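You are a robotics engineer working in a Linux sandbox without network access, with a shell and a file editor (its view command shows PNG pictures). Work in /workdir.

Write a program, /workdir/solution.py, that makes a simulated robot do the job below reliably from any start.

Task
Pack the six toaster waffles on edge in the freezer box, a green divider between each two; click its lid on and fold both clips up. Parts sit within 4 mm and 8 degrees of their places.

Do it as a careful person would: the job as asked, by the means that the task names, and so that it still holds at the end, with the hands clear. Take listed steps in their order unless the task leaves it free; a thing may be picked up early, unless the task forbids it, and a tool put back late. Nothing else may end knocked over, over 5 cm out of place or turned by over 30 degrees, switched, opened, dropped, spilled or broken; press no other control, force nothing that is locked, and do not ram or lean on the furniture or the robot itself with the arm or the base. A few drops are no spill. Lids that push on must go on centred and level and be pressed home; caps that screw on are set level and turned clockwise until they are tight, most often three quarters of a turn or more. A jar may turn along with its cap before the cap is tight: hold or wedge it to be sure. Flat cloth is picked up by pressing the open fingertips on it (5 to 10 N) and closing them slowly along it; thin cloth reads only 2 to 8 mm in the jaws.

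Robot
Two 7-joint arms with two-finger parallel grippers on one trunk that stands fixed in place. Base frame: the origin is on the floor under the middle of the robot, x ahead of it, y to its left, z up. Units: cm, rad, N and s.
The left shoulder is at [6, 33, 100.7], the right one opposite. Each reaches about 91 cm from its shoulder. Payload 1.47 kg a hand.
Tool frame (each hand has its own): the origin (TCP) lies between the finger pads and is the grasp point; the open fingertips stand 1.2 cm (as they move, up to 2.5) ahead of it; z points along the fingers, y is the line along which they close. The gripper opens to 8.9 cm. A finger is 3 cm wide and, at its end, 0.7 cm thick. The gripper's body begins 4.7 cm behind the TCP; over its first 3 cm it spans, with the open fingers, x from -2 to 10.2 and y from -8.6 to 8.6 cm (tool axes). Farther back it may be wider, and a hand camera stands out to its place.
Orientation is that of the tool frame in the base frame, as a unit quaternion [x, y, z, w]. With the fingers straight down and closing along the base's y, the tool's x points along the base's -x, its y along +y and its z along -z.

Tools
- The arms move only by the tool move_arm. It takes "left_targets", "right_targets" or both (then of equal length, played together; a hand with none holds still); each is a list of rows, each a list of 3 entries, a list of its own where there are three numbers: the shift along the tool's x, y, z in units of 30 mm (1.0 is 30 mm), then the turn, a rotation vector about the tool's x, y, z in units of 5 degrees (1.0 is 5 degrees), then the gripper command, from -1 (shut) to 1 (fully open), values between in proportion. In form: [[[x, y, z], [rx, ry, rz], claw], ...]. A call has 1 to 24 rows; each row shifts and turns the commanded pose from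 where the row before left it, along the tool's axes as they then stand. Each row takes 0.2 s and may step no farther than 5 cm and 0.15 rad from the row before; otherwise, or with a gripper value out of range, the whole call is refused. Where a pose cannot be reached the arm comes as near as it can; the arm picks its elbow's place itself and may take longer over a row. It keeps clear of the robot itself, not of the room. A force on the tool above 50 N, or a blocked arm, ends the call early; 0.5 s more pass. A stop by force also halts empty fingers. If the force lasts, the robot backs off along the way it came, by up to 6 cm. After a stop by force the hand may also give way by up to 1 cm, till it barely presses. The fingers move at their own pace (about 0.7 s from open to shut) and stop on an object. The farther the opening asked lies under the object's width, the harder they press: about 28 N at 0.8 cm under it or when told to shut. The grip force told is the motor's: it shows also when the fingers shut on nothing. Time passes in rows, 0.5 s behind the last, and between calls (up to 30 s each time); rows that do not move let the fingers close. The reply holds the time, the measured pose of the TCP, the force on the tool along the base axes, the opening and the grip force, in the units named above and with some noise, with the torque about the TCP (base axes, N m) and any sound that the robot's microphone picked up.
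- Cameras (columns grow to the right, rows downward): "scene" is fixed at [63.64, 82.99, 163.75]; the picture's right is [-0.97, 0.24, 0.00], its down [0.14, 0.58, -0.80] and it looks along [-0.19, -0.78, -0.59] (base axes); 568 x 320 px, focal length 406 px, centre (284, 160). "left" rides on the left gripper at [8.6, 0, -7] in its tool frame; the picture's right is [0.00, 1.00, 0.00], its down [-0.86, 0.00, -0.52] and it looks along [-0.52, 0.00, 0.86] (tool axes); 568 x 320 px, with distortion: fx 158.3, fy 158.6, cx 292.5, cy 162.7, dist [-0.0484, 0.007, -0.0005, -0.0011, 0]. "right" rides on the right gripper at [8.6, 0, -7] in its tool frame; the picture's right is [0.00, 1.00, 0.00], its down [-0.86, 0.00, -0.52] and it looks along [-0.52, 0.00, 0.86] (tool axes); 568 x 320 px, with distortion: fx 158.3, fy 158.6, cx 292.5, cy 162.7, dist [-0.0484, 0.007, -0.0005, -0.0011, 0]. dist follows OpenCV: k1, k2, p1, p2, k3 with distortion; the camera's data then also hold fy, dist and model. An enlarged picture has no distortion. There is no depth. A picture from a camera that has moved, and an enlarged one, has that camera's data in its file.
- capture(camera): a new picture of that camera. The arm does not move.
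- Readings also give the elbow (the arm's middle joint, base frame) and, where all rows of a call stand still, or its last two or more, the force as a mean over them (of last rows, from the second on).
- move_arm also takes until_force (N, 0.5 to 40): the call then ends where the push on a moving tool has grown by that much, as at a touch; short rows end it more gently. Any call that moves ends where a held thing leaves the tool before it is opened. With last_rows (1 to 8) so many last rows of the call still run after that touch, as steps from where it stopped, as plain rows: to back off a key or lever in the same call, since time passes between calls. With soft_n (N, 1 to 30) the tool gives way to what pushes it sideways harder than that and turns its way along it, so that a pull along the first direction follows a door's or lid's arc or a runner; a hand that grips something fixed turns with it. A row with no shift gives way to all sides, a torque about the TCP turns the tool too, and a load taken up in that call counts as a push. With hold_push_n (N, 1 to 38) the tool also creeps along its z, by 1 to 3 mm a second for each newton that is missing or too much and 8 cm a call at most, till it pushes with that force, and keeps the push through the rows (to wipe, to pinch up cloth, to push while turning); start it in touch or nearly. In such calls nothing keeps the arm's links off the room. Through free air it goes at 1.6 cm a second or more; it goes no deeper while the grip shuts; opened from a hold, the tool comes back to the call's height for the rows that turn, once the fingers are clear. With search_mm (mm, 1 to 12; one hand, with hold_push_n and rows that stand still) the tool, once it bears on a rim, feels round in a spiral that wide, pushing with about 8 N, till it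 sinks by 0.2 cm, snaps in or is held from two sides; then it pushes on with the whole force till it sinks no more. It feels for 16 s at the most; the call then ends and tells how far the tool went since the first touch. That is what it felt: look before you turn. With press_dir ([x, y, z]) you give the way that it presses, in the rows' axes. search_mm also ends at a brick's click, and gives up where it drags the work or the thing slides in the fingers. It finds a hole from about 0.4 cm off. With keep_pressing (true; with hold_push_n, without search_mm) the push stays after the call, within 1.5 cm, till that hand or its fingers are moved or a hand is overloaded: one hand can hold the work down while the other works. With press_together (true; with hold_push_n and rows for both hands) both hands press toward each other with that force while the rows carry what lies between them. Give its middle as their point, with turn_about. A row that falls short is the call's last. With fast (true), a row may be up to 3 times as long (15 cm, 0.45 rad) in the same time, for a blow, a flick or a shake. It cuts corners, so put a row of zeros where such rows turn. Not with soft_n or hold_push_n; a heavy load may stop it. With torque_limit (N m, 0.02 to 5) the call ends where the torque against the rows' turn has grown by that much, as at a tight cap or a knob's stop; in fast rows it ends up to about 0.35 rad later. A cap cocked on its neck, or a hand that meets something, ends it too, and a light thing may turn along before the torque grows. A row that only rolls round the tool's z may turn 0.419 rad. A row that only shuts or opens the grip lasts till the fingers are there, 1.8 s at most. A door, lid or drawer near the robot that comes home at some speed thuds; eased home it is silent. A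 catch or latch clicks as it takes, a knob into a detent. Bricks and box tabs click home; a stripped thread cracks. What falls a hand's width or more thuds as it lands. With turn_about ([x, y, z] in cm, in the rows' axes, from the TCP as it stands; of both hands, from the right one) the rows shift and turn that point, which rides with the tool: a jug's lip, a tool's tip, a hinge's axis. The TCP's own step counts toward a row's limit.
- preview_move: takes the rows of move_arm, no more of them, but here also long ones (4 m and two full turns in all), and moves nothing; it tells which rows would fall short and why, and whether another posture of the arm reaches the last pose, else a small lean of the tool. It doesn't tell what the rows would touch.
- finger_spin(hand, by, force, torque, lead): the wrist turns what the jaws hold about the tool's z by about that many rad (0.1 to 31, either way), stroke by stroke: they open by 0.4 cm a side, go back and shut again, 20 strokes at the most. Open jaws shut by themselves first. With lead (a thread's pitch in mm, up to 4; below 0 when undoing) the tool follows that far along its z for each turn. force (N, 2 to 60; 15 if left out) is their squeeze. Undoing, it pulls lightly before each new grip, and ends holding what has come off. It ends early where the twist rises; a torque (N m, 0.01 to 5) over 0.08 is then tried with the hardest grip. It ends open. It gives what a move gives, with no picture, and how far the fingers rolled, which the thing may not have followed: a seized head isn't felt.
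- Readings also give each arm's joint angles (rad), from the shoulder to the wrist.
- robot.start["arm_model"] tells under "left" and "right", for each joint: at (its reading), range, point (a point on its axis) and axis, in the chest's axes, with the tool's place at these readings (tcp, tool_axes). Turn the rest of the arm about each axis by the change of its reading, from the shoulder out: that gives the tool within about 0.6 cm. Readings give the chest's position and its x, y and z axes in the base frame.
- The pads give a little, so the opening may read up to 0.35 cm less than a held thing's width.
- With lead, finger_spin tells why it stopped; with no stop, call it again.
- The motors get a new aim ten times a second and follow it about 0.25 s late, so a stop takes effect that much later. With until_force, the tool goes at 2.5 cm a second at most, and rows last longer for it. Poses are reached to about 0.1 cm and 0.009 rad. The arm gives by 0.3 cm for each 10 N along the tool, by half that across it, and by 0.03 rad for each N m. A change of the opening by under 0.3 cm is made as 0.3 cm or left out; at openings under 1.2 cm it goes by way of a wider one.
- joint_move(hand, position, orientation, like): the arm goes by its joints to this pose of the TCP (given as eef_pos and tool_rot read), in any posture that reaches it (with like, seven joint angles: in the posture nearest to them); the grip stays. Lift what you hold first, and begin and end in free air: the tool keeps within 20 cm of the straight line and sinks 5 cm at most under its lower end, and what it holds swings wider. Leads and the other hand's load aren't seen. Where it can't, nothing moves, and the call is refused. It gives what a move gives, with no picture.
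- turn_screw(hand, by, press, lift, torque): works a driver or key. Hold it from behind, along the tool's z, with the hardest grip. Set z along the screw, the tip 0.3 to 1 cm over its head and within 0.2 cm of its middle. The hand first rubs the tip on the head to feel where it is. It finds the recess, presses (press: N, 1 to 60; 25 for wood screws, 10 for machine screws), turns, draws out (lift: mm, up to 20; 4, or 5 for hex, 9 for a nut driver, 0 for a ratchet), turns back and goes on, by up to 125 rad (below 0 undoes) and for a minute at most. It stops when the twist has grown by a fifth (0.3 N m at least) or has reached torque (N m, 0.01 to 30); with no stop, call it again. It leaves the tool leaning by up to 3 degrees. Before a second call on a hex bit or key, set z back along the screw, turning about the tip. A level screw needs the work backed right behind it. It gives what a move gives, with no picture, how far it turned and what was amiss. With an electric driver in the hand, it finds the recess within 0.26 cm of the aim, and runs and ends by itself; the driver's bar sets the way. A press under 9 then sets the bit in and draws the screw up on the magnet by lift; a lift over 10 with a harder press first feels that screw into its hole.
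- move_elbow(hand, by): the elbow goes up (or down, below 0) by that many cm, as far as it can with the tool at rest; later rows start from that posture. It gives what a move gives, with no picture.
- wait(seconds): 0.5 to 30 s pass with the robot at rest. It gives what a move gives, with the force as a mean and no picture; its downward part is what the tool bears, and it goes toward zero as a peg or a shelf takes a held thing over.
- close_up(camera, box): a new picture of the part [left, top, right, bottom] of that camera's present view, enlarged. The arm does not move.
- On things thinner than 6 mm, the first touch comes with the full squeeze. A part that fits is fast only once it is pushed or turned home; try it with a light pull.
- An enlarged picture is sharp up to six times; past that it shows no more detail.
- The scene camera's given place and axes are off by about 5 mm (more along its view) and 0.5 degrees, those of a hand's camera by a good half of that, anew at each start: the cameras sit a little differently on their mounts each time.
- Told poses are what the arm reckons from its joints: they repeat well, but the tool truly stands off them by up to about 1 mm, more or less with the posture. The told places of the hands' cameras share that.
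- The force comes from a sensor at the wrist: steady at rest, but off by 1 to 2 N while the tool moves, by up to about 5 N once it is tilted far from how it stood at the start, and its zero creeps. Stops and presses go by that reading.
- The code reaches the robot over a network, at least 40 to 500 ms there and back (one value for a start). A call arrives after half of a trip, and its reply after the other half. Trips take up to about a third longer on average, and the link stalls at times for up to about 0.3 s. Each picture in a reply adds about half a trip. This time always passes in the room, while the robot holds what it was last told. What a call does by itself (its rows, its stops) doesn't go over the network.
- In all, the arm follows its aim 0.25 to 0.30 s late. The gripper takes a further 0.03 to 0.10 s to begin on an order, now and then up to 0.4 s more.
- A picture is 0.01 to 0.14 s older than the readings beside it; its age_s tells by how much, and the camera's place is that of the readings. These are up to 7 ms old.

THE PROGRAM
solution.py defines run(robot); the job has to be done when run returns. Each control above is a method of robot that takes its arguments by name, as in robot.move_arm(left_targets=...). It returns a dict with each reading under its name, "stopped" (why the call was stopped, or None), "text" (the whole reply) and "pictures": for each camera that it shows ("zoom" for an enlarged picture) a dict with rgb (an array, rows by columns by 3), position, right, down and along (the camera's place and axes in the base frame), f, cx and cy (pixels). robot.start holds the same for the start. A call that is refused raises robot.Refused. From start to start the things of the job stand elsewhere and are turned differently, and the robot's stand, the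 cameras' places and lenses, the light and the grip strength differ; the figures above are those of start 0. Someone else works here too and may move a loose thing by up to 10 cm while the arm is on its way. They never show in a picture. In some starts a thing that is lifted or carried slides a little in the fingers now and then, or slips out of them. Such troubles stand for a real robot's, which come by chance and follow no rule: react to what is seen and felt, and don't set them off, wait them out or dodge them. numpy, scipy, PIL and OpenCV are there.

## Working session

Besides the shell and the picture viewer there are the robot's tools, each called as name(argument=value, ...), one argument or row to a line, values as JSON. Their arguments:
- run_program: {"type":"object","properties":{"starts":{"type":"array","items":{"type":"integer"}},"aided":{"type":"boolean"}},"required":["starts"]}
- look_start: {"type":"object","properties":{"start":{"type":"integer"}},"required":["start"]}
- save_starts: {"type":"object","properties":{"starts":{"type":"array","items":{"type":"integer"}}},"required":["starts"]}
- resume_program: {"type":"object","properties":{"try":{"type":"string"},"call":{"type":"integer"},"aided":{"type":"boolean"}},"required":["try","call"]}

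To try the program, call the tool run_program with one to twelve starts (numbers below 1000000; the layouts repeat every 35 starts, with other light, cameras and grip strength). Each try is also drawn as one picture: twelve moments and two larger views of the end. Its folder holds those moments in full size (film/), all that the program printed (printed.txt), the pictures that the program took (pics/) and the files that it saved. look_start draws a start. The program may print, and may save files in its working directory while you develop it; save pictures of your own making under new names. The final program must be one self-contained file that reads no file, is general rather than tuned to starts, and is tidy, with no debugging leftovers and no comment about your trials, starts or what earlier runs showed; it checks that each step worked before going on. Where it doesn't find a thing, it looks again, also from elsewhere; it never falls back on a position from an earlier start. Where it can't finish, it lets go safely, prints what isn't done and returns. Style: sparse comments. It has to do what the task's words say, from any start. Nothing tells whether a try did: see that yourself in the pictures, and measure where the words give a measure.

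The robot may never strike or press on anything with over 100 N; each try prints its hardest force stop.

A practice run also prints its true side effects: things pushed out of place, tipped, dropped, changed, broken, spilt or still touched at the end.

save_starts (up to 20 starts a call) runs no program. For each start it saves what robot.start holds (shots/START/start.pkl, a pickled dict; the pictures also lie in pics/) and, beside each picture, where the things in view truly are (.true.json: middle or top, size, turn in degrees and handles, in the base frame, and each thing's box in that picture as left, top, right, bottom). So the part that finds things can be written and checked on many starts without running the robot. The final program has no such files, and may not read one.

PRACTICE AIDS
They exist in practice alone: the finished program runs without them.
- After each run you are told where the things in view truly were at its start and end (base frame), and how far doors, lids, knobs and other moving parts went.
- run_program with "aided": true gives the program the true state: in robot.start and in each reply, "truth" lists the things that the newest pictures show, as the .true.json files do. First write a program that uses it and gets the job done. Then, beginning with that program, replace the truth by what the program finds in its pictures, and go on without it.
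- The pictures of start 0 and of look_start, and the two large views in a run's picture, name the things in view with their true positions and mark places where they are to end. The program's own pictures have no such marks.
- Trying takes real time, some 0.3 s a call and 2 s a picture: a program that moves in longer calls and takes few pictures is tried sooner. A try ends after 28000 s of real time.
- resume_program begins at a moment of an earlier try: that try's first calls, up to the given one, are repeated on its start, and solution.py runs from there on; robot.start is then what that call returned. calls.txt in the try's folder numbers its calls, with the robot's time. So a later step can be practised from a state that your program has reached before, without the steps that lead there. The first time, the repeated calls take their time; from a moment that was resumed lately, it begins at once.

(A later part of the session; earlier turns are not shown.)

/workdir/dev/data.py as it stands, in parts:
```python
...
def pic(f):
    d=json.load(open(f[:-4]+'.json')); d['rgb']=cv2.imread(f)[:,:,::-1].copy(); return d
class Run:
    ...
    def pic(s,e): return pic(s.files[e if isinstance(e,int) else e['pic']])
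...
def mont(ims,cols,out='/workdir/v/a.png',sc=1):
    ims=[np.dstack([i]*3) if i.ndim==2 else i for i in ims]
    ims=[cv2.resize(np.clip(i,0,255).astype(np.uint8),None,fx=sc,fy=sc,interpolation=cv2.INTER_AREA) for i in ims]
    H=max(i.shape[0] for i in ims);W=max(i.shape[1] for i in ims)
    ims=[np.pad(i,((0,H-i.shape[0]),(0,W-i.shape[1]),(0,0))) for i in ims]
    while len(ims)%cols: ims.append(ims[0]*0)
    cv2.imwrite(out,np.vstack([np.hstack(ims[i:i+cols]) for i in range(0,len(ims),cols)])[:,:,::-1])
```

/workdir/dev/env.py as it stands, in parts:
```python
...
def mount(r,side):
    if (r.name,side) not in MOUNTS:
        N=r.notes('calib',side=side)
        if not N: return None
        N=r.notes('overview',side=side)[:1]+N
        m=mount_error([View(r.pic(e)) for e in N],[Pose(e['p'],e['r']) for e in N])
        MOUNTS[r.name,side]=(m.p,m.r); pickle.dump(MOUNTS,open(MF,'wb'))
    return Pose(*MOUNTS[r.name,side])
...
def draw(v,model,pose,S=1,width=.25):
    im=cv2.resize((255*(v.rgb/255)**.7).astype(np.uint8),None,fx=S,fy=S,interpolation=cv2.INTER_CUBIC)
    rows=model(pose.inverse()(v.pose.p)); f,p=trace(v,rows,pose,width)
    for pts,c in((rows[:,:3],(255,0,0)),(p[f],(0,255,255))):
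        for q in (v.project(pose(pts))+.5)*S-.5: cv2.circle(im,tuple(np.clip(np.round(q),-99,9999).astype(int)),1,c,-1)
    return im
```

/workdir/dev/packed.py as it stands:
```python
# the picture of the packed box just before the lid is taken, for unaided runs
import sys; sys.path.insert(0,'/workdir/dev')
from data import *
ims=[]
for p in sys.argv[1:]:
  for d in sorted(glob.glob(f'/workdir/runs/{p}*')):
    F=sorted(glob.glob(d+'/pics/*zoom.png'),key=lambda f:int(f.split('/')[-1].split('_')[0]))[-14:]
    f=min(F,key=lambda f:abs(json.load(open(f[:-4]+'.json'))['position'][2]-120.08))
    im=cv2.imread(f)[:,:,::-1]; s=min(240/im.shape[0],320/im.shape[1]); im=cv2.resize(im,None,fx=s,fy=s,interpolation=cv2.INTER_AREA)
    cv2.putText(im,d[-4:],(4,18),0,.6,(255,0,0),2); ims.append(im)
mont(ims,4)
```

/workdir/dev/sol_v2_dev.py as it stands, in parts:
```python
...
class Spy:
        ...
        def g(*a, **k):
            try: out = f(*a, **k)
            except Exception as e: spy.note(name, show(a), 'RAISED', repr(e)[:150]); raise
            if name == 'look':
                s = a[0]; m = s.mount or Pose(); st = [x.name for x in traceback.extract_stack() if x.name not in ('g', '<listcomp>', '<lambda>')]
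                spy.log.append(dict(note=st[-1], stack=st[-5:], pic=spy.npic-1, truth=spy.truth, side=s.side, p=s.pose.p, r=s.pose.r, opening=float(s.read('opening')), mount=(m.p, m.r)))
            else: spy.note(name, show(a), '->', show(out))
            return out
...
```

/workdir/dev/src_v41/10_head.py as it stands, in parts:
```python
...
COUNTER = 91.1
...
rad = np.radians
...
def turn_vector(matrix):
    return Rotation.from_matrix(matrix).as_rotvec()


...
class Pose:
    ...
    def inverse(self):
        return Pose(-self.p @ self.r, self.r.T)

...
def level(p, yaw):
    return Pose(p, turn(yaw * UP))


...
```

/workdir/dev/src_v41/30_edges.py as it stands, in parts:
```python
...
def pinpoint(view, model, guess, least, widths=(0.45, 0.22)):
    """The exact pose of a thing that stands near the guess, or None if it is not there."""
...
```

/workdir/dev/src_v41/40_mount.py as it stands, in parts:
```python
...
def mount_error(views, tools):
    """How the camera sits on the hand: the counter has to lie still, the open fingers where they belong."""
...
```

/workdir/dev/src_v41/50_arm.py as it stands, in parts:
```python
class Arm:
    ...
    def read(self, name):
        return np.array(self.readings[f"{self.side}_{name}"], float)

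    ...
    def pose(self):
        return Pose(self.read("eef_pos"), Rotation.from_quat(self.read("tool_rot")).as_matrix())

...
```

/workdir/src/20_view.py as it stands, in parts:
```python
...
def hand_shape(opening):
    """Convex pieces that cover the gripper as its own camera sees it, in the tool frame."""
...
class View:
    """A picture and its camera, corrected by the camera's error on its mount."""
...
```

run_program(
  starts=[3046,3047,3048,3049,3050,3051,3052,3053,3054,3055,3056,3057],
)

```text
start 3046: the program ran to its end; ended at 422 s after 243 calls; force stops 0; side effects: none; picture: runs/034_start3046/film.png
truly, at the start (base frame, cm): freezer box middle [63.2, -25.6, 94.3], turned -59.0 degrees; divider middle [45.5, -19.4, 95.3], turned -32.0 degrees; divider middle [47.4, -16.3, 95.3], turned -32.0 degrees; divider middle [49.3, -13.2, 95.3], turned -32.0 degrees; divider middle [51.2, -10.2, 95.3], turned -32.0 degrees; divider middle [53.1, -7.1, 95.3], turned -32.0 degrees; toaster waffle middle [34.3, -5.8, 96.7], turned -48.0 degrees; toaster waffle middle [37.0, -3.3, 96.7], turned -48.0 degrees; toaster waffle middle [39.8, -0.8, 96.7], turned -48.0 degrees; toaster waffle middle [42.6, 1.6, 96.7], turned -48.0 degrees; toaster waffle middle [45.3, 4.1, 96.7], turned -48.0 degrees; toaster waffle middle [48.1, 6.5, 96.7], turned -48.0 degrees; freezer box lid middle [81.8, -42.1, 94.5], turned 158.0 degrees; toast rack middle [41.2, 0.4, 93.2], turned -48.0 degrees; divider holder middle [49.3, -13.2, 92.4], turned -32.0 degrees; batter bowl middle [56.4, 16.5, 95.5], turned -135.0 degrees
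truly, at the end (base frame, cm): freezer box middle [63.3, -25.4, 94.3], turned -60.0 degrees; divider middle [68.7, -22.4, 95.1], turned -60.0 degrees; divider middle [66.0, -23.9, 95.1], turned -60.0 degrees; divider middle [63.3, -25.5, 95.1], turned -60.0 degrees; divider middle [60.6, -27.0, 95.1], turned -60.0 degrees; divider middle [57.9, -28.5, 95.1], turned -61.0 degrees; toaster waffle middle [70.0, -21.5, 96.4], turned -60.0 degrees; toaster waffle middle [67.2, -23.0, 96.4], turned -60.0 degrees; toaster waffle middle [64.5, -24.5, 96.4], turned -60.0 degrees; toaster waffle middle [61.7, -26.1, 96.4], turned -60.0 degrees; toaster waffle middle [59.3, -27.7, 96.4], turned -60.0 degrees; toaster waffle middle [56.5, -29.3, 96.4], turned -60.0 degrees; freezer box lid middle [63.3, -25.4, 100.7], turned 120.0 degrees; right box clip middle [66.3, -30.8, 97.4], turned to -0.0 degrees (shut 0.0, open 90.0); left box clip middle [60.2, -20.1, 97.4], turned to -0.0 degrees (shut 0.0, open 90.0); batter bowl middle [56.4, 16.5, 95.5], turned -135.0 degrees
truly, parts that move: left box clip turns from 0 (shut) to 90 (open) degrees: 90 at the start, -0 to 90 on the way, -0 at the end; right box clip turns from 0 (shut) to 90 (open) degrees: 90 at the start, -0 to 90 on the way, -0 at the end
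Done: the box is packed, its lid is on and both clips are up.

start 3047: the program ran to its end; ended at 806 s after 503 calls; force stops 0; side effects: none; picture: runs/034_start3047/film.png
truly, at the start (base frame, cm): freezer box middle [63.6, -25.3, 94.3], turned -45.0 degrees; divider middle [47.0, -21.8, 95.3], turned -46.0 degrees; divider middle [49.6, -19.3, 95.3], turned -46.0 degrees; divider middle [52.2, -16.8, 95.3], turned -46.0 degrees; divider middle [54.7, -14.3, 95.3], turned -46.0 degrees; divider middle [57.3, -11.7, 95.3], turned -46.0 degrees; toaster waffle middle [38.3, -9.2, 96.7], turned -48.0 degrees; toaster waffle middle [41.1, -6.7, 96.7], turned -48.0 degrees; toaster waffle middle [43.8, -4.2, 96.7], turned -48.0 degrees; toaster waffle middle [46.6, -1.8, 96.7], turned -48.0 degrees; toaster waffle middle [49.3, 0.7, 96.7], turned -48.0 degrees; toaster waffle middle [52.0, 3.2, 96.7], turned -48.0 degrees; freezer box lid middle [82.3, -41.2, 94.5], turned 23.0 degrees; toast rack middle [45.2, -3.0, 93.2], turned -48.0 degrees; left box clip middle [58.1, -19.7, 95.9], turned to 90.0 degrees (shut 0.0, open 90.0); divider holder middle [52.2, -16.8, 92.4], turned -46.0 degrees
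truly, at the end (base frame, cm): freezer box middle [63.6, -25.2, 94.3], turned -46.0 degrees; divider middle [68.1, -20.9, 95.1], turned -46.0 degrees; divider middle [65.9, -23.1, 95.1], turned -46.0 degrees; divider middle [63.6, -25.3, 95.1], turned -46.0 degrees; divider middle [61.4, -27.4, 95.1], turned -46.0 degrees; divider middle [59.2, -29.6, 95.1], turned -46.0 degrees; toaster waffle middle [69.2, -19.8, 96.3], turned -46.0 degrees; toaster waffle middle [66.9, -22.0, 96.3], turned -46.0 degrees; toaster waffle middle [64.6, -24.2, 96.3], turned -46.0 degrees; toaster waffle middle [62.5, -26.3, 96.3], turned -46.0 degrees; toaster waffle middle [60.2, -28.5, 96.3], turned -46.0 degrees; toaster waffle middle [58.1, -30.7, 96.3], turned -46.0 degrees; freezer box lid middle [63.6, -25.2, 100.7], turned -46.0 degrees; left box clip middle [59.3, -20.8, 97.4], turned to -0.0 degrees (shut 0.0, open 90.0); divider holder middle [52.0, -17.3, 92.4], turned -45.0 degrees; right box clip middle [67.9, -29.6, 97.4], turned to -0.0 degrees (shut 0.0, open 90.0)
truly, parts that move: left box clip turns from 0 (shut) to 90 (open) degrees: 90 at the start, -0 to 90 on the way, -0 at the end; right box clip turns from 0 (shut) to 90 (open) degrees: 90 at the start, -0 to 90 on the way, -0 at the end
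Trying again: a divider would not go in
Trying again: a divider would not go in
Trying again: a divider would not go in
Trying again: a divider would not go in
Done: the box is packed, its lid is on and both clips are up.

start 3048: the program ran to its end; ended at 415 s after 243 calls; force stops 0; side effects: none; picture: runs/034_start3048/film.png
truly, at the start (base frame, cm): freezer box middle [65.8, -12.8, 94.3], turned 142.0 degrees; divider middle [48.4, -8.2, 95.3], turned -47.0 degrees; divider middle [51.0, -5.7, 95.3], turned -47.0 degrees; divider middle [53.6, -3.3, 95.3], turned -47.0 degrees; divider middle [56.3, -0.8, 95.3], turned -47.0 degrees; divider middle [58.9, 1.6, 95.3], turned -47.0 degrees; toaster waffle middle [39.1, 3.7, 96.7], turned -54.0 degrees; toaster waffle middle [42.1, 5.8, 96.7], turned -54.0 degrees; toaster waffle middle [45.1, 8.0, 96.7], turned -54.0 degrees; toaster waffle middle [48.1, 10.2, 96.7], turned -54.0 degrees; toaster waffle middle [51.1, 12.3, 96.7], turned -54.0 degrees; toaster waffle middle [54.1, 14.5, 96.7], turned -54.0 degrees; freezer box lid middle [89.7, -33.8, 94.5], turned 22.0 degrees; toast rack middle [46.6, 9.1, 93.2], turned -54.0 degrees; divider holder middle [53.6, -3.3, 92.4], turned -47.0 degrees; batter bowl middle [63.4, 23.6, 95.5], turned -135.0 degrees
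truly, at the end (base frame, cm): freezer box middle [65.7, -12.6, 94.3], turned 141.0 degrees; divider middle [69.7, -7.8, 95.1], turned -39.0 degrees; divider middle [67.7, -10.3, 95.1], turned -39.0 degrees; divider middle [65.8, -12.6, 95.1], turned -39.0 degrees; divider middle [63.8, -15.0, 95.1], turned -39.0 degrees; divider middle [61.9, -17.5, 95.1], turned -39.0 degrees; toaster waffle middle [68.5, -8.8, 96.3], turned -39.0 degrees; toaster waffle middle [66.7, -11.2, 96.4], turned -39.0 degrees; toaster waffle middle [64.5, -13.6, 96.3], turned -39.0 degrees; toaster waffle middle [62.9, -16.2, 96.4], turned -39.0 degrees; toaster waffle middle [60.8, -18.7, 96.3], turned 141.0 degrees; toaster waffle middle [70.8, -6.5, 96.3], turned 141.0 degrees; freezer box lid middle [65.7, -12.6, 100.7], turned -39.0 degrees
truly, parts that move: right box clip turns from 0 (shut) to 90 (open) degrees: 90 at the start, -0 to 90 on the way, -0 at the end; left box clip turns from 0 (shut) to 90 (open) degrees: 90 at the start, -0 to 90 on the way, -0 at the end
Done: the box is packed, its lid is on and both clips are up.

start 3049: the program ran to its end; ended at 401 s after 239 calls; force stops 0; side effects: none; picture: runs/034_start3049/film.png
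truly, at the start (base frame, cm): freezer box middle [57.7, -21.5, 94.3], turned -47.0 degrees; divider middle [41.4, -19.8, 95.3], turned -32.0 degrees; divider middle [43.3, -16.7, 95.3], turned -32.0 degrees; divider middle [45.2, -13.6, 95.3], turned -32.0 degrees; divider middle [47.1, -10.6, 95.3], turned -32.0 degrees; divider middle [49.0, -7.5, 95.3], turned -32.0 degrees; toaster waffle middle [29.0, -10.0, 96.7], turned -45.0 degrees; toaster waffle middle [31.6, -7.3, 96.7], turned -45.0 degrees; toaster waffle middle [34.2, -4.7, 96.7], turned -45.0 degrees; toaster waffle middle [36.9, -2.1, 96.7], turned -45.0 degrees; toaster waffle middle [39.5, 0.5, 96.7], turned -45.0 degrees; toaster waffle middle [42.1, 3.1, 96.7], turned -45.0 degrees; freezer box lid middle [68.3, -36.2, 94.5], turned -59.0 degrees; toast rack middle [35.5, -3.4, 93.2], turned -45.0 degrees; batter bowl middle [52.8, 13.0, 95.5], turned -135.0 degrees; divider holder middle [45.2, -13.6, 92.4], turned -32.0 degrees
truly, at the end (base frame, cm): freezer box middle [57.5, -21.3, 94.3], turned -47.0 degrees; divider middle [62.2, -17.1, 95.1], turned -47.0 degrees; divider middle [59.9, -19.3, 95.1], turned -47.0 degrees; divider middle [57.6, -21.4, 95.1], turned -47.0 degrees; divider middle [55.3, -23.5, 95.1], turned -47.0 degrees; divider middle [53.0, -25.6, 95.1], turned -47.0 degrees; toaster waffle middle [63.3, -16.0, 96.3], turned -47.0 degrees; toaster waffle middle [61.1, -18.1, 96.3], turned -47.0 degrees; toaster waffle middle [58.7, -20.3, 96.3], turned -47.0 degrees; toaster waffle middle [56.4, -22.3, 96.3], turned -47.0 degrees; toaster waffle middle [54.1, -24.6, 96.3], turned -47.0 degrees; toaster waffle middle [51.8, -26.8, 96.3], turned -47.0 degrees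; freezer box lid middle [57.5, -21.3, 100.7], turned -47.0 degrees; right box clip middle [61.8, -25.9, 97.4], turned to 0.0 degrees (shut 0.0, open 90.0); left box clip middle [53.3, -16.8, 97.4], turned to -0.0 degrees (shut 0.0, open 90.0); divider holder middle [45.2, -13.8, 92.4], turned -32.0 degrees
truly, parts that move: left box clip turns from 0 (shut) to 90 (open) degrees: 90 at the start, -0 to 90 on the way, -0 at the end; right box clip turns from 0 (shut) to 90 (open) degrees: 90 at the start, 0 to 90 on the way, 0 at the end
Done: the box is packed, its lid is on and both clips are up.

start 3050: the program ran to its end; ended at 466 s after 304 calls; force stops 0; side effects: none; picture: runs/034_start3050/film.png
truly, at the start (base frame, cm): freezer box middle [65.4, -18.2, 94.3], turned -43.0 degrees; divider middle [52.3, -11.2, 95.3], turned -29.0 degrees; divider middle [54.0, -8.0, 95.3], turned -29.0 degrees; divider middle [55.8, -4.9, 95.3], turned -29.0 degrees; divider middle [57.5, -1.7, 95.3], turned -29.0 degrees; divider middle [59.3, 1.4, 95.3], turned -29.0 degrees; toaster waffle middle [33.6, -0.9, 96.7], turned -55.0 degrees; toaster waffle middle [36.6, 1.2, 96.7], turned -55.0 degrees; toaster waffle middle [39.6, 3.3, 96.7], turned -55.0 degrees; toaster waffle middle [42.6, 5.5, 96.7], turned -55.0 degrees; toaster waffle middle [45.7, 7.6, 96.7], turned -55.0 degrees; toaster waffle middle [48.7, 9.7, 96.7], turned -55.0 degrees; freezer box lid middle [76.5, -30.1, 94.5], turned 141.0 degrees; toast rack middle [41.1, 4.4, 93.2], turned -55.0 degrees; left box clip middle [59.7, -12.9, 95.9], turned to 90.0 degrees (shut 0.0, open 90.0); divider holder middle [55.8, -4.9, 92.4], turned -29.0 degrees
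truly, at the end (base frame, cm): freezer box middle [65.2, -18.2, 94.3], turned -44.0 degrees; divider middle [69.6, -13.8, 95.1], turned -44.0 degrees; divider middle [67.4, -16.1, 95.1], turned -45.0 degrees; divider middle [65.2, -18.3, 95.1], turned -44.0 degrees; divider middle [63.1, -20.5, 95.1], turned -44.0 degrees; divider middle [60.9, -22.7, 95.1], turned -44.0 degrees; toaster waffle middle [70.7, -12.7, 96.3], turned -44.0 degrees; toaster waffle middle [68.5, -15.1, 96.3], turned -44.0 degrees; toaster waffle middle [66.4, -17.2, 96.3], turned -44.0 degrees; toaster waffle middle [64.2, -19.5, 96.3], turned -44.0 degrees; toaster waffle middle [62.1, -21.6, 96.3], turned -44.0 degrees; toaster waffle middle [59.9, -23.9, 96.3], turned -44.0 degrees; freezer box lid middle [65.2, -18.2, 100.7], turned 135.0 degrees; batter bowl middle [59.9, 20.0, 95.5], turned -135.0 degrees
truly, parts that move: left box clip turns from 0 (shut) to 90 (open) degrees: 90 at the start, -0 to 90 on the way, -0 at the end; right box clip turns from 0 (shut) to 90 (open) degrees: 90 at the start, -0 to 90 on the way, -0 at the end
Trying again: a divider would not go in
Done: the box is packed, its lid is on and both clips are up.

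start 3051: the program ran to its end; ended at 408 s after 249 calls; force stops 0; side effects: none; picture: runs/034_start3051/film.png
truly, at the start (base frame, cm): freezer box middle [65.0, -34.0, 94.3], turned -31.0 degrees; divider middle [51.6, -23.8, 95.3], turned -44.0 degrees; divider middle [54.1, -21.1, 95.3], turned -44.0 degrees; divider middle [56.6, -18.5, 95.3], turned -44.0 degrees; divider middle [59.1, -15.9, 95.3], turned -44.0 degrees; divider middle [61.5, -13.3, 95.3], turned -44.0 degrees; toaster waffle middle [34.5, -14.6, 96.7], turned -55.0 degrees; toaster waffle middle [37.5, -12.5, 96.7], turned -55.0 degrees; toaster waffle middle [40.5, -10.4, 96.7], turned -55.0 degrees; toaster waffle middle [43.6, -8.3, 96.7], turned -55.0 degrees; toaster waffle middle [46.6, -6.2, 96.7], turned -55.0 degrees; toaster waffle middle [49.6, -4.0, 96.7], turned -55.0 degrees; freezer box lid middle [81.4, -49.4, 94.5], turned -22.0 degrees; toast rack middle [42.1, -9.3, 93.2], turned -55.0 degrees; batter bowl middle [59.9, 5.9, 95.5], turned -135.0 degrees; left box clip middle [58.2, -30.0, 95.9], turned to 90.0 degrees (shut 0.0, open 90.0)
truly, at the end (base frame, cm): freezer box middle [64.9, -33.9, 94.3], turned -31.0 degrees; divider middle [68.2, -28.6, 95.1], turned -31.0 degrees; divider middle [66.6, -31.3, 95.1], turned -31.0 degrees; divider middle [65.0, -34.0, 95.1], turned -31.0 degrees; divider middle [63.4, -36.6, 95.1], turned -31.0 degrees; divider middle [61.8, -39.3, 95.1], turned -31.0 degrees; toaster waffle middle [69.0, -27.2, 96.3], turned -31.0 degrees; toaster waffle middle [67.4, -30.1, 96.3], turned -31.0 degrees; toaster waffle middle [65.8, -32.6, 96.3], turned -31.0 degrees; toaster waffle middle [64.1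, -35.3, 96.3], turned -31.0 degrees; toaster waffle middle [62.6, -37.9, 96.3], turned -31.0 degrees; toaster waffle middle [60.9, -40.7, 96.3], turned -31.0 degrees; freezer box lid middle [64.9, -33.9, 100.7], turned -31.0 degrees; left box clip middle [59.6, -30.7, 97.4], turned to 0.0 degrees (shut 0.0, open 90.0); right box clip middle [70.2, -37.1, 97.4], turned to -0.0 degrees (shut 0.0, open 90.0)
truly, parts that move: left box clip turns from 0 (shut) to 90 (open) degrees: 90 at the start, 0 to 90 on the way, 0 at the end; right box clip turns from 0 (shut) to 90 (open) degrees: 90 at the start, -0 to 90 on the way, -0 at the end
Done: the box is packed, its lid is on and both clips are up.

start 3052: the program ran to its end; ended at 461 s after 235 calls; force stops 0; side effects: none; picture: runs/034_start3052/film.png
truly, at the start (base frame, cm): freezer box middle [61.6, -22.2, 94.3], turned -30.0 degrees; divider middle [43.5, -15.7, 95.3], turned -45.0 degrees; divider middle [46.1, -13.2, 95.3], turned -45.0 degrees; divider middle [48.6, -10.6, 95.3], turned -45.0 degrees; divider middle [51.2, -8.1, 95.3], turned -45.0 degrees; divider middle [53.7, -5.6, 95.3], turned -45.0 degrees; toaster waffle middle [32.7, -4.5, 96.7], turned -51.0 degrees; toaster waffle middle [35.6, -2.2, 96.7], turned -51.0 degrees; toaster waffle middle [38.5, 0.1, 96.7], turned -51.0 degrees; toaster waffle middle [41.3, 2.4, 96.7], turned -51.0 degrees; toaster waffle middle [44.2, 4.7, 96.7], turned -51.0 degrees; toaster waffle middle [47.1, 7.1, 96.7], turned -51.0 degrees; freezer box lid middle [78.3, -37.0, 94.5], turned 11.0 degrees; left box clip middle [54.8, -18.3, 95.9], turned to 90.0 degrees (shut 0.0, open 90.0); divider holder middle [48.6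, -10.6, 92.4], turned -45.0 degrees; heat dial middle [76.0, 51.6, 96.9], turned to 0.0 degrees (shut 0.0, open 180.0)
truly, at the end (base frame, cm): freezer box middle [61.4, -22.3, 94.3], turned -30.0 degrees; divider middle [59.9, -25.0, 95.1], turned -30.0 degrees; divider middle [58.3, -27.6, 95.1], turned -30.0 degrees; toaster waffle middle [62.2, -20.9, 96.4], turned -30.0 degrees; toaster waffle middle [60.8, -23.8, 96.3], turned -30.0 degrees; toaster waffle middle [59.0, -26.3, 96.4], turned -30.0 degrees; toaster waffle middle [57.5, -28.9, 96.3], turned -30.0 degrees; freezer box lid middle [61.4, -22.3, 100.7], turned -30.0 degrees; left box clip middle [56.1, -19.1, 97.4], turned to -0.0 degrees (shut 0.0, open 90.0); batter bowl middle [56.4, 16.5, 95.5], turned -135.0 degrees
truly, parts that move: left box clip turns from 0 (shut) to 90 (open) degrees: 90 at the start, -0 to 90 on the way, -0 at the end; heat dial turns from 0 (shut) to 180 (open) degrees: 0 at the start, 0 to 0 on the way, 0 at the end; right box clip turns from 0 (shut) to 90 (open) degrees: 90 at the start, -0 to 90 on the way, -0 at the end
Done: the box is packed, its lid is on and both clips are up.

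start 3053: the program ran to its end; ended at 398 s after 251 calls; force stops 0; side effects: none; picture: runs/034_start3053/film.png
truly, at the start (base frame, cm): freezer box middle [68.2, -23.7, 94.3], turned -130.0 degrees; divider middle [45.5, -16.4, 95.3], turned -61.0 degrees; divider middle [48.6, -14.6, 95.3], turned -61.0 degrees; divider middle [51.8, -12.9, 95.3], turned -61.0 degrees; divider middle [54.9, -11.2, 95.3], turned -61.0 degrees; divider middle [58.1, -9.4, 95.3], turned -61.0 degrees; toaster waffle middle [34.6, -7.3, 96.7], turned -43.0 degrees; toaster waffle middle [37.1, -4.6, 96.7], turned -43.0 degrees; toaster waffle middle [39.6, -1.9, 96.7], turned -43.0 degrees; toaster waffle middle [42.2, 0.8, 96.7], turned -43.0 degrees; toaster waffle middle [44.7, 3.5, 96.7], turned -43.0 degrees; toaster waffle middle [47.2, 6.2, 96.7], turned -43.0 degrees; freezer box lid middle [83.2, -42.0, 94.5], turned -47.0 degrees; toast rack middle [40.9, -0.6, 93.2], turned -43.0 degrees; divider holder middle [51.8, -12.9, 92.4], turned -61.0 degrees; batter bowl middle [59.9, 13.0, 95.5], turned -135.0 degrees
truly, at the end (base frame, cm): freezer box middle [67.8, -24.2, 94.3], turned -126.0 degrees; divider middle [72.9, -27.8, 95.1], turned -126.0 degrees; divider middle [70.4, -26.0, 95.1], turned -126.0 degrees; divider middle [67.9, -24.1, 95.1], turned -126.0 degrees; divider middle [65.3, -22.3, 95.1], turned -126.0 degrees; divider middle [62.8, -20.5, 95.1], turned -126.0 degrees; toaster waffle middle [74.2, -28.8, 96.3], turned -126.0 degrees; toaster waffle middle [71.7, -26.9, 96.4], turned -126.0 degrees; toaster waffle middle [69.1, -25.1, 96.4], turned -126.0 degrees; toaster waffle middle [66.6, -23.2, 96.4],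 turned -126.0 degrees; toaster waffle middle [64.1, -21.4, 96.4], turned -126.0 degrees; toaster waffle middle [61.4, -19.6, 96.3], turned -126.0 degrees; freezer box lid middle [67.8, -24.2, 100.7], turned -126.0 degrees; right box clip middle [64.2, -29.2, 97.4], turned to -0.0 degrees (shut 0.0, open 90.0)
truly, parts that move: right box clip turns from 0 (shut) to 90 (open) degrees: 90 at the start, -0 to 90 on the way, -0 at the end; left box clip turns from 0 (shut) to 90 (open) degrees: 90 at the start, -0 to 90 on the way, -0 at the end
Done: the box is packed, its lid is on and both clips are up.

start 3054: the program ran to its end; ended at 838 s after 570 calls; force stops 0; side effects: none; picture: runs/034_start3054/film.png
truly, at the start (base frame, cm): freezer box middle [63.1, -23.1, 94.3], turned 119.0 degrees; divider middle [46.8, -17.4, 95.3], turned -34.0 degrees; divider middle [48.8, -14.4, 95.3], turned -34.0 degrees; divider middle [50.9, -11.5, 95.3], turned -34.0 degrees; divider middle [52.9, -8.5, 95.3], turned -34.0 degrees; divider middle [54.9, -5.5, 95.3], turned -34.0 degrees; toaster waffle middle [34.7, -5.4, 96.7], turned -41.0 degrees; toaster waffle middle [37.2, -2.6, 96.7], turned -41.0 degrees; toaster waffle middle [39.6, 0.2, 96.7], turned -41.0 degrees; toaster waffle middle [42.0, 2.9, 96.7], turned -41.0 degrees; toaster waffle middle [44.5, 5.7, 96.7], turned -41.0 degrees; toaster waffle middle [46.9, 8.5, 96.7], turned -41.0 degrees; freezer box lid middle [79.9, -38.3, 94.5], turned -132.0 degrees; heat dial middle [76.0, 51.6, 96.9], turned to 0.0 degrees (shut 0.0, open 180.0); divider holder middle [50.9, -11.5, 92.4], turned -34.0 degrees; right box clip middle [59.3, -16.3, 95.9], turned to 90.0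 degrees (shut 0.0, open 90.0)
truly, at the end (base frame, cm): freezer box middle [62.3, -21.7, 94.3], turned 111.0 degrees; divider middle [62.3, -21.7, 95.1], turned -69.0 degrees; divider middle [59.5, -22.8, 95.1], turned -69.0 degrees; divider middle [56.5, -24.0, 95.1], turned -69.0 degrees; toaster waffle middle [63.7, -21.2, 96.3], turned -69.0 degrees; toaster waffle middle [60.8, -22.3, 96.4], turned -69.0 degrees; toaster waffle middle [57.9, -23.6, 96.3], turned -69.0 degrees; toaster waffle middle [55.0, -24.5, 96.4], turned -68.0 degrees; freezer box lid middle [62.3, -21.7, 100.7], turned -69.0 degrees; left box clip middle [64.5, -27.4, 97.4], turned to -0.0 degrees (shut 0.0, open 90.0); batter bowl middle [56.4, 16.5, 95.5], turned -135.0 degrees
truly, parts that move: heat dial turns from 0 (shut) to 180 (open) degrees: 0 at the start, 0 to 0 on the way, 0 at the end; right box clip turns from 0 (shut) to 90 (open) degrees: 90 at the start, -0 to 90 on the way, -0 at the end; left box clip turns from 0 (shut) to 90 (open) degrees: 90 at the start, -0 to 90 on the way, -0 at the end
Trying again: a divider would not go in
Trying again: a divider would not go in
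Trying again: a divider would not go in
Trying again: a divider would not go in
Done: the box is packed, its lid is on and both clips are up.

start 3055: the program ran to its end; ended at 375 s after 251 calls; force stops 0; side effects: none; picture: runs/034_start3055/film.png
truly, at the start (base frame, cm): freezer box middle [60.5, -20.4, 94.3], turned -65.0 degrees; divider middle [42.4, -14.4, 95.3], turned -42.0 degrees; divider middle [44.8, -11.7, 95.3], turned -42.0 degrees; divider middle [47.2, -9.0, 95.3], turned -42.0 degrees; divider middle [49.6, -6.4, 95.3], turned -42.0 degrees; divider middle [52.0, -3.7, 95.3], turned -42.0 degrees; toaster waffle middle [31.2, -4.9, 96.7], turned -41.0 degrees; toaster waffle middle [33.6, -2.1, 96.7], turned -41.0 degrees; toaster waffle middle [36.1, 0.7, 96.7], turned -41.0 degrees; toaster waffle middle [38.5, 3.5, 96.7], turned -41.0 degrees; toaster waffle middle [40.9, 6.3, 96.7], turned -41.0 degrees; toaster waffle middle [43.3, 9.2, 96.7], turned -41.0 degrees; freezer box lid middle [75.2, -35.4, 94.5], turned -50.0 degrees; batter bowl middle [56.4, 16.5, 95.5], turned -135.0 degrees; toast rack middle [37.3, 2.1, 93.2], turned -41.0 degrees; divider holder middle [47.2, -9.0, 92.4], turned -42.0 degrees
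truly, at the end (base frame, cm): freezer box middle [60.6, -20.2, 94.3], turned -66.0 degrees; divider middle [66.3, -17.7, 95.1], turned -66.0 degrees; divider middle [63.4, -19.0, 95.1], turned -67.0 degrees; divider middle [60.6, -20.2, 95.1], turned -66.0 degrees; divider middle [57.7, -21.5, 95.1], turned -66.0 degrees; divider middle [54.9, -22.7, 95.1], turned -67.0 degrees; toaster waffle middle [67.8, -17.2, 96.3], turned -66.0 degrees; toaster waffle middle [65.0, -18.5, 96.3], turned -66.0 degrees; toaster waffle middle [62.1, -19.7, 96.3], turned -66.0 degrees; toaster waffle middle [59.2, -21.0, 96.3], turned -66.0 degrees; toaster waffle middle [56.4, -22.2, 96.3], turned -66.0 degrees; toaster waffle middle [53.6, -23.5, 96.3], turned -66.0 degrees; freezer box lid middle [60.6, -20.2, 100.7], turned -66.0 degrees; right box clip middle [63.0, -25.9, 97.4], turned to -0.0 degrees (shut 0.0, open 90.0); batter bowl middle [56.4, 16.5, 95.5], turned -135.0 degrees
truly, parts that move: left box clip turns from 0 (shut) to 90 (open) degrees: 90 at the start, -0 to 90 on the way, -0 at the end; right box clip turns from 0 (shut) to 90 (open) degrees: 90 at the start, -0 to 90 on the way, -0 at the end
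Done: the box is packed, its lid is on and both clips are up.

start 3056: the program ran to its end; ended at 462 s after 244 calls; force stops 0; side effects: none; picture: runs/034_start3056/film.png
truly, at the start (base frame, cm): freezer box middle [61.2, -29.4, 94.3], turned -44.0 degrees; divider middle [44.0, -25.0, 95.3], turned -46.0 degrees; divider middle [46.6, -22.5, 95.3], turned -46.0 degrees; divider middle [49.2, -20.0, 95.3], turned -46.0 degrees; divider middle [51.8, -17.5, 95.3], turned -46.0 degrees; divider middle [54.4, -15.0, 95.3], turned -46.0 degrees; toaster waffle middle [35.2, -13.3, 96.7], turned -42.0 degrees; toaster waffle middle [37.6, -10.5, 96.7], turned -42.0 degrees; toaster waffle middle [40.1, -7.8, 96.7], turned -42.0 degrees; toaster waffle middle [42.6, -5.1, 96.7], turned -42.0 degrees; toaster waffle middle [45.1, -2.3, 96.7], turned -42.0 degrees; toaster waffle middle [47.6, 0.4, 96.7], turned -42.0 degrees; freezer box lid middle [76.6, -44.7, 94.5], turned -142.0 degrees; toast rack middle [41.4, -6.4, 93.2], turned -42.0 degrees; divider holder middle [49.2, -20.0, 92.4], turned -46.0 degrees; batter bowl middle [56.4, 9.4, 95.5], turned -135.0 degrees
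truly, at the end (base frame, cm): freezer box middle [61.1, -29.5, 94.3], turned -44.0 degrees; divider middle [65.5, -25.1, 95.1], turned -44.0 degrees; divider middle [63.3, -27.3, 95.1], turned -44.0 degrees; divider middle [61.2, -29.5, 95.1], turned -44.0 degrees; divider middle [59.0, -31.7, 95.1], turned -44.0 degrees; divider middle [56.8, -34.0, 95.1], turned -44.0 degrees; toaster waffle middle [66.5, -24.1, 96.4], turned -44.0 degrees; toaster waffle middle [64.3, -26.2, 96.4], turned -44.0 degrees; toaster waffle middle [62.1, -28.5, 96.4], turned -44.0 degrees; toaster waffle middle [60.0, -30.5, 96.4], turned -44.0 degrees; toaster waffle middle [57.8, -32.8, 96.4], turned -44.0 degrees; toaster waffle middle [55.5, -35.0, 96.3], turned -44.0 degrees; freezer box lid middle [61.1, -29.5, 100.7], turned -44.0 degrees; left box clip middle [56.7, -25.2, 97.4], turned to -0.0 degrees (shut 0.0, open 90.0); divider holder middle [49.3, -19.9, 92.4], turned -46.0 degrees; right box clip middle [65.5, -33.8, 97.4], turned to -0.0 degrees (shut 0.0, open 90.0)
truly, parts that move: left box clip turns from 0 (shut) to 90 (open) degrees: 90 at the start, -0 to 90 on the way, -0 at the end; right box clip turns from 0 (shut) to 90 (open) degrees: 90 at the start, -0 to 90 on the way, -0 at the end
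Done: the box is packed, its lid is on and both clips are up.

start 3057: the program ran to its end; ended at 440 s after 256 calls; force stops 0; side effects: none; picture: runs/034_start3057/film.png
truly, at the start (base frame, cm): freezer box middle [67.1, -13.6, 94.3], turned -59.0 degrees; divider middle [50.4, -4.0, 95.3], turned -57.0 degrees; divider middle [53.5, -2.0, 95.3], turned -57.0 degrees; divider middle [56.5, -0.1, 95.3], turned -57.0 degrees; divider middle [59.5, 1.9, 95.3], turned -57.0 degrees; divider middle [62.5, 3.8, 95.3], turned -57.0 degrees; toaster waffle middle [39.3, 2.3, 96.7], turned -49.0 degrees; toaster waffle middle [42.0, 4.8, 96.7], turned -49.0 degrees; toaster waffle middle [44.8, 7.2, 96.7], turned -49.0 degrees; toaster waffle middle [47.6, 9.7, 96.7], turned -49.0 degrees; toaster waffle middle [50.4, 12.1, 96.7], turned -49.0 degrees; toaster waffle middle [53.2, 14.5, 96.7], turned -49.0 degrees; freezer box lid middle [84.7, -30.9, 94.5], turned -112.0 degrees; toast rack middle [46.2, 8.4, 93.2], turned -49.0 degrees; left box clip middle [63.2, -6.8, 95.9], turned to 90.0 degrees (shut 0.0, open 90.0); divider holder middle [56.5, -0.1, 92.4], turned -57.0 degrees
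truly, at the end (base frame, cm): freezer box middle [67.0, -13.7, 94.3], turned -60.0 degrees; divider middle [69.7, -12.3, 95.1], turned -60.0 degrees; divider middle [67.0, -13.8, 95.1], turned -60.0 degrees; divider middle [64.3, -15.4, 95.1], turned -60.0 degrees; divider middle [61.6, -16.9, 95.1], turned -60.0 degrees; divider middle [72.3, -10.7, 95.1], turned -60.0 degrees; toaster waffle middle [68.1, -12.8, 96.3], turned -60.0 degrees; toaster waffle middle [65.6, -14.6, 96.4], turned -60.0 degrees; toaster waffle middle [62.9, -16.3, 96.3], turned -60.0 degrees; toaster waffle middle [60.3, -17.7, 96.4], turned -60.0 degrees; toaster waffle middle [73.8, -9.9, 96.4], turned -60.0 degrees; toaster waffle middle [71.0, -11.4, 96.4], turned -60.0 degrees; freezer box lid middle [67.0, -13.7, 100.7], turned -60.0 degrees
truly, parts that move: left box clip turns from 0 (shut) to 90 (open) degrees: 90 at the start, -0 to 90 on the way, -0 at the end; right box clip turns from 0 (shut) to 90 (open) degrees: 90 at the start, -0 to 90 on the way, -0 at the end
Done: the box is packed, its lid is on and both clips are up.
```

```bash
cd /workdir; for s in 3047 3054 3050; do echo $s; awk '{printf "%s", ($4=="move_arm"?".":($4=="capture"?"c":($4=="close_up"?"Z("$1")":"J")))}' runs/034_start$s/calls.txt | cut -c1-1000; echo; done
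```

```text
3047
...c..c.c.c.c.c.c.c.c.c.c.Z(27)....Z(32)......Z(39)......Z(46)......Z(53)......Z(60)......Z(67)......Z(74)..........c.c.c.Z(91)....Z(96)......Z(103)......Z(110)......Z(117)......Z(124)......Z(131)......Z(138)..........c.c.c.Z(155)....Z(160)......Z(167)......Z(174)......Z(181)......Z(188)......Z(195)......Z(202)..........c.c.c.Z(219)....Z(224).......Z(232).Z(234)....Z(239).......Z(247).Z(249)....Z(254).......Z(262).Z(264)....Z(269).......Z(277).Z(279)....Z(284)......Z(291)......Z(298)......Z(305)......Z(312)......Z(319)......Z(326)..........c.c.c.Z(343)....Z(348).......Z(356).c.c.c.c.c.c.Z(370)....Z(375).....Z(381).Z(383)....Z(388).....Z(394).Z(396)....Z(401).....Z(407).Z(409)....Z(414).....Z(420).Z(422)....Z(427).....Z(433).Z(435)....Z(440).....Z(446).Z(448).Z(450)..Z(453).Z(455).Z(457)..............Z(472).....................Z(494).Z(496)...c..J

3054
...c..c.c.c.c.c.c.c.c.c.c.c.c.c.Z(33)....Z(38).......Z(46).Z(48)....Z(53).......Z(61).Z(63)....Z(68).......Z(76).Z(78)....Z(83).......Z(91).Z(93)....Z(98)....Z(103)......Z(110)......Z(117)......Z(124)......Z(131)......Z(138)..........c.c.c.Z(155)....Z(160)....Z(165)......Z(172)......Z(179)......Z(186)......Z(193)......Z(200)..........c.c.c.Z(217)....Z(222)....Z(227)......Z(234)......Z(241)......Z(248)......Z(255)......Z(262)..........c.c.c.Z(279)....Z(284)....Z(289)......Z(296).....Z(302)......Z(309)......Z(316)......Z(323)..........c.c.c.Z(340)....Z(345).......Z(353).c.c.c.c.c.c.c.c.c.c.c.c.c.c.c.c.c.c.c.c.c.c.c.c.c.c.c.c.c.c.c.c.c.c.c.c.c.c.c.c.c.c.Z(439)....Z(444).....Z(450).Z(452)....Z(457).....Z(463).Z(465)....Z(470).....Z(476).Z(478)....Z(483).....Z(489).Z(491)....Z(496).....Z(502).Z(504)....Z(509).....Z(515).Z(517).Z(519)..Z(522).Z(524).Z(526)...............Z(542)..................Z(561).Z(563)...c..J

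3050
...c..c.c.c.c.c.c.c.c.c.c.Z(27)....Z(32).......Z(40).Z(42)....Z(47).......Z(55).Z(57)....Z(62).......Z(70).Z(72)....Z(77)....Z(82)....Z(87)......Z(94)....Z(99)....Z(104)......Z(111)...............c.c.c.Z(133)....Z(138).......Z(146).Z(148)....Z(153).......Z(161).c.c.c.c.c.c.Z(175)....Z(180).....Z(186).Z(188)....Z(193).....Z(199).Z(201)....Z(206).....Z(212).Z(214)....Z(219).....Z(225).Z(227)....Z(232).....Z(238).Z(240)....Z(245).....Z(251).Z(253).Z(255)..Z(258).Z(260).Z(262)...........Z(274).....................Z(296).Z(298)...c..
```

```bash
cd /workdir && cat > dev/plain.py <<'E'
exec(open('/workdir/dev/env.py').read())
CAM=Pose([8.6,0,-7],Rotation.from_matrix(np.column_stack([[0,1,0],[-.855,0,-.52],[-.52,0,.855]])).as_matrix())
class Plain:
    """Pictures of a run without logs, by call number."""
    def __init__(s,name):
        d=f'/workdir/runs/{name}'; C=[int(l.split()[0]) for l in open(d+'/calls.txt') if l.split()[-1] in('capture','close_up')]
        F=[f for f in sorted(glob.glob(d+'/pics/*.png'),key=lambda f:int(f.split('/')[-1].split('_')[0])) if '/000_' not in f]
        s.f=dict(zip(C,F)); s.calls=C; V=[View(pic(s.f[c])) for c in C[1:5]]
        s.mount=mount_error(V,[v.told*CAM.inverse() for v in V])
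    def view(s,c):
        p=pic(s.f[c]); T=View(p).told*CAM.inverse()
        return View(p,s.mount,[] if 'zoom' in s.f[c] else [T(x) for x in hand_shape(8.87)])
E
cat > /tmp/t.py <<'E'
exec(open('/workdir/dev/plain.py').read())
ims=[]
for n,b,C,show in(('034_start3047',(63.6,-25.3,-45),(32,39,74,96,160,224,239,254,269,284,348),(32,284)),('034_start3054',(63.1,-23.1,-61),(38,53,68,83,98,103,110,138,160,165,222,227,284,289,345),(98,110))):
    r=Plain(n); box=level([b[0],b[1],COUNTER],rad(b[2])); g=box; print(n,r.mount.p,np.degrees(turn_vector(r.mount.r)))
    for c in C:
        v=r.view(c); g=pinpoint(v,box_edges,g,.3) or g; q=box.inverse()*g; print('  ',c,q.p[:2],'%.1f'%np.degrees(q.yaw),'cam',g.inverse()(v.pose.p))
        if c in show: ims.append(draw(v,box_edges,g))
mont(ims,2)
E
rm -f v/a.png; python /tmp/t.py
```

```text
034_start3047 [-0.08 -0.27  0.25] [-0.37 -0.09  0.05]
   32 [0.07 0.04] -0.8 cam [ 6.27  6.15 25.19]
   39 [0.1  0.05] -0.9 cam [ 5.55  6.3  25.14]
   74 [0.12 0.04] -0.7 cam [ 4.83  6.13 25.07]
   96 [0.09 0.07] -0.7 cam [ 6.4   6.39 25.14]
   160 [0.05 0.03] -0.4 cam [ 6.34  6.32 25.07]
   224 [0.02 0.06] -0.3 cam [ 6.35  6.25 25.31]
   239 [-0. -0.] 0.2 cam [ 6.34  3.07 25.2 ]
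   254 [0.04 0.1 ] -0.1 cam [ 6.31 -0.01 25.11]
   269 [0.04 0.06] 0.2 cam [ 6.32 -3.04 25.19]
   284 [-0.02  0.04] -0.0 cam [ 6.44 -6.17 25.04]
   348 [-0.04  0.04] 0.0 cam [ 6.22 -6.   25.18]
034_start3054 [ 0.09 -0.23 -0.02] [-0.17 -0.06  0.15]
   38 [ 0.01 -0.11] -0.0 cam [ 6.24  6.24 25.47]
   53 [-0.01 -0.04] -0.2 cam [ 6.3   3.   25.44]
   68 [-0.01  0.09] -0.5 cam [ 6.2  -0.21 25.43]
   83 [-0.07  0.1 ] -0.2 cam [ 6.25 -3.22 25.46]
   98 [-0.06  0.14] -0.3 cam [ 6.16 -6.32 25.34]
   103 [-0.43  0.02] -2.2 cam [ 6.34 -5.96 25.29]
   110 [-0.41  0.01] -2.2 cam [ 5.68 -6.25 25.38]
   138 [-0.45  0.03] -2.3 cam [ 4.94 -6.34 25.41]
   160 [-0.45  0.06] -2.1 cam [ 6.17 -6.39 25.57]
   165 [-0.76 -0.03] -3.8 cam [ 6.2  -6.05 25.43]
   222 [-0.74 -0.01] -3.8 cam [ 6.2  -6.36 25.57]
   227 [-1.09 -0.09] -5.7 cam [ 6.42 -5.97 25.39]
   284 [-1.13 -0.05] -5.9 cam [ 6.16 -6.26 25.39]
   289 [-1.47 -0.1 ] -7.7 cam [ 6.19 -5.99 25.5 ]
   345 [-1.63 -0.23] -7.8 cam [ 6.24 -6.4  25.52]
```

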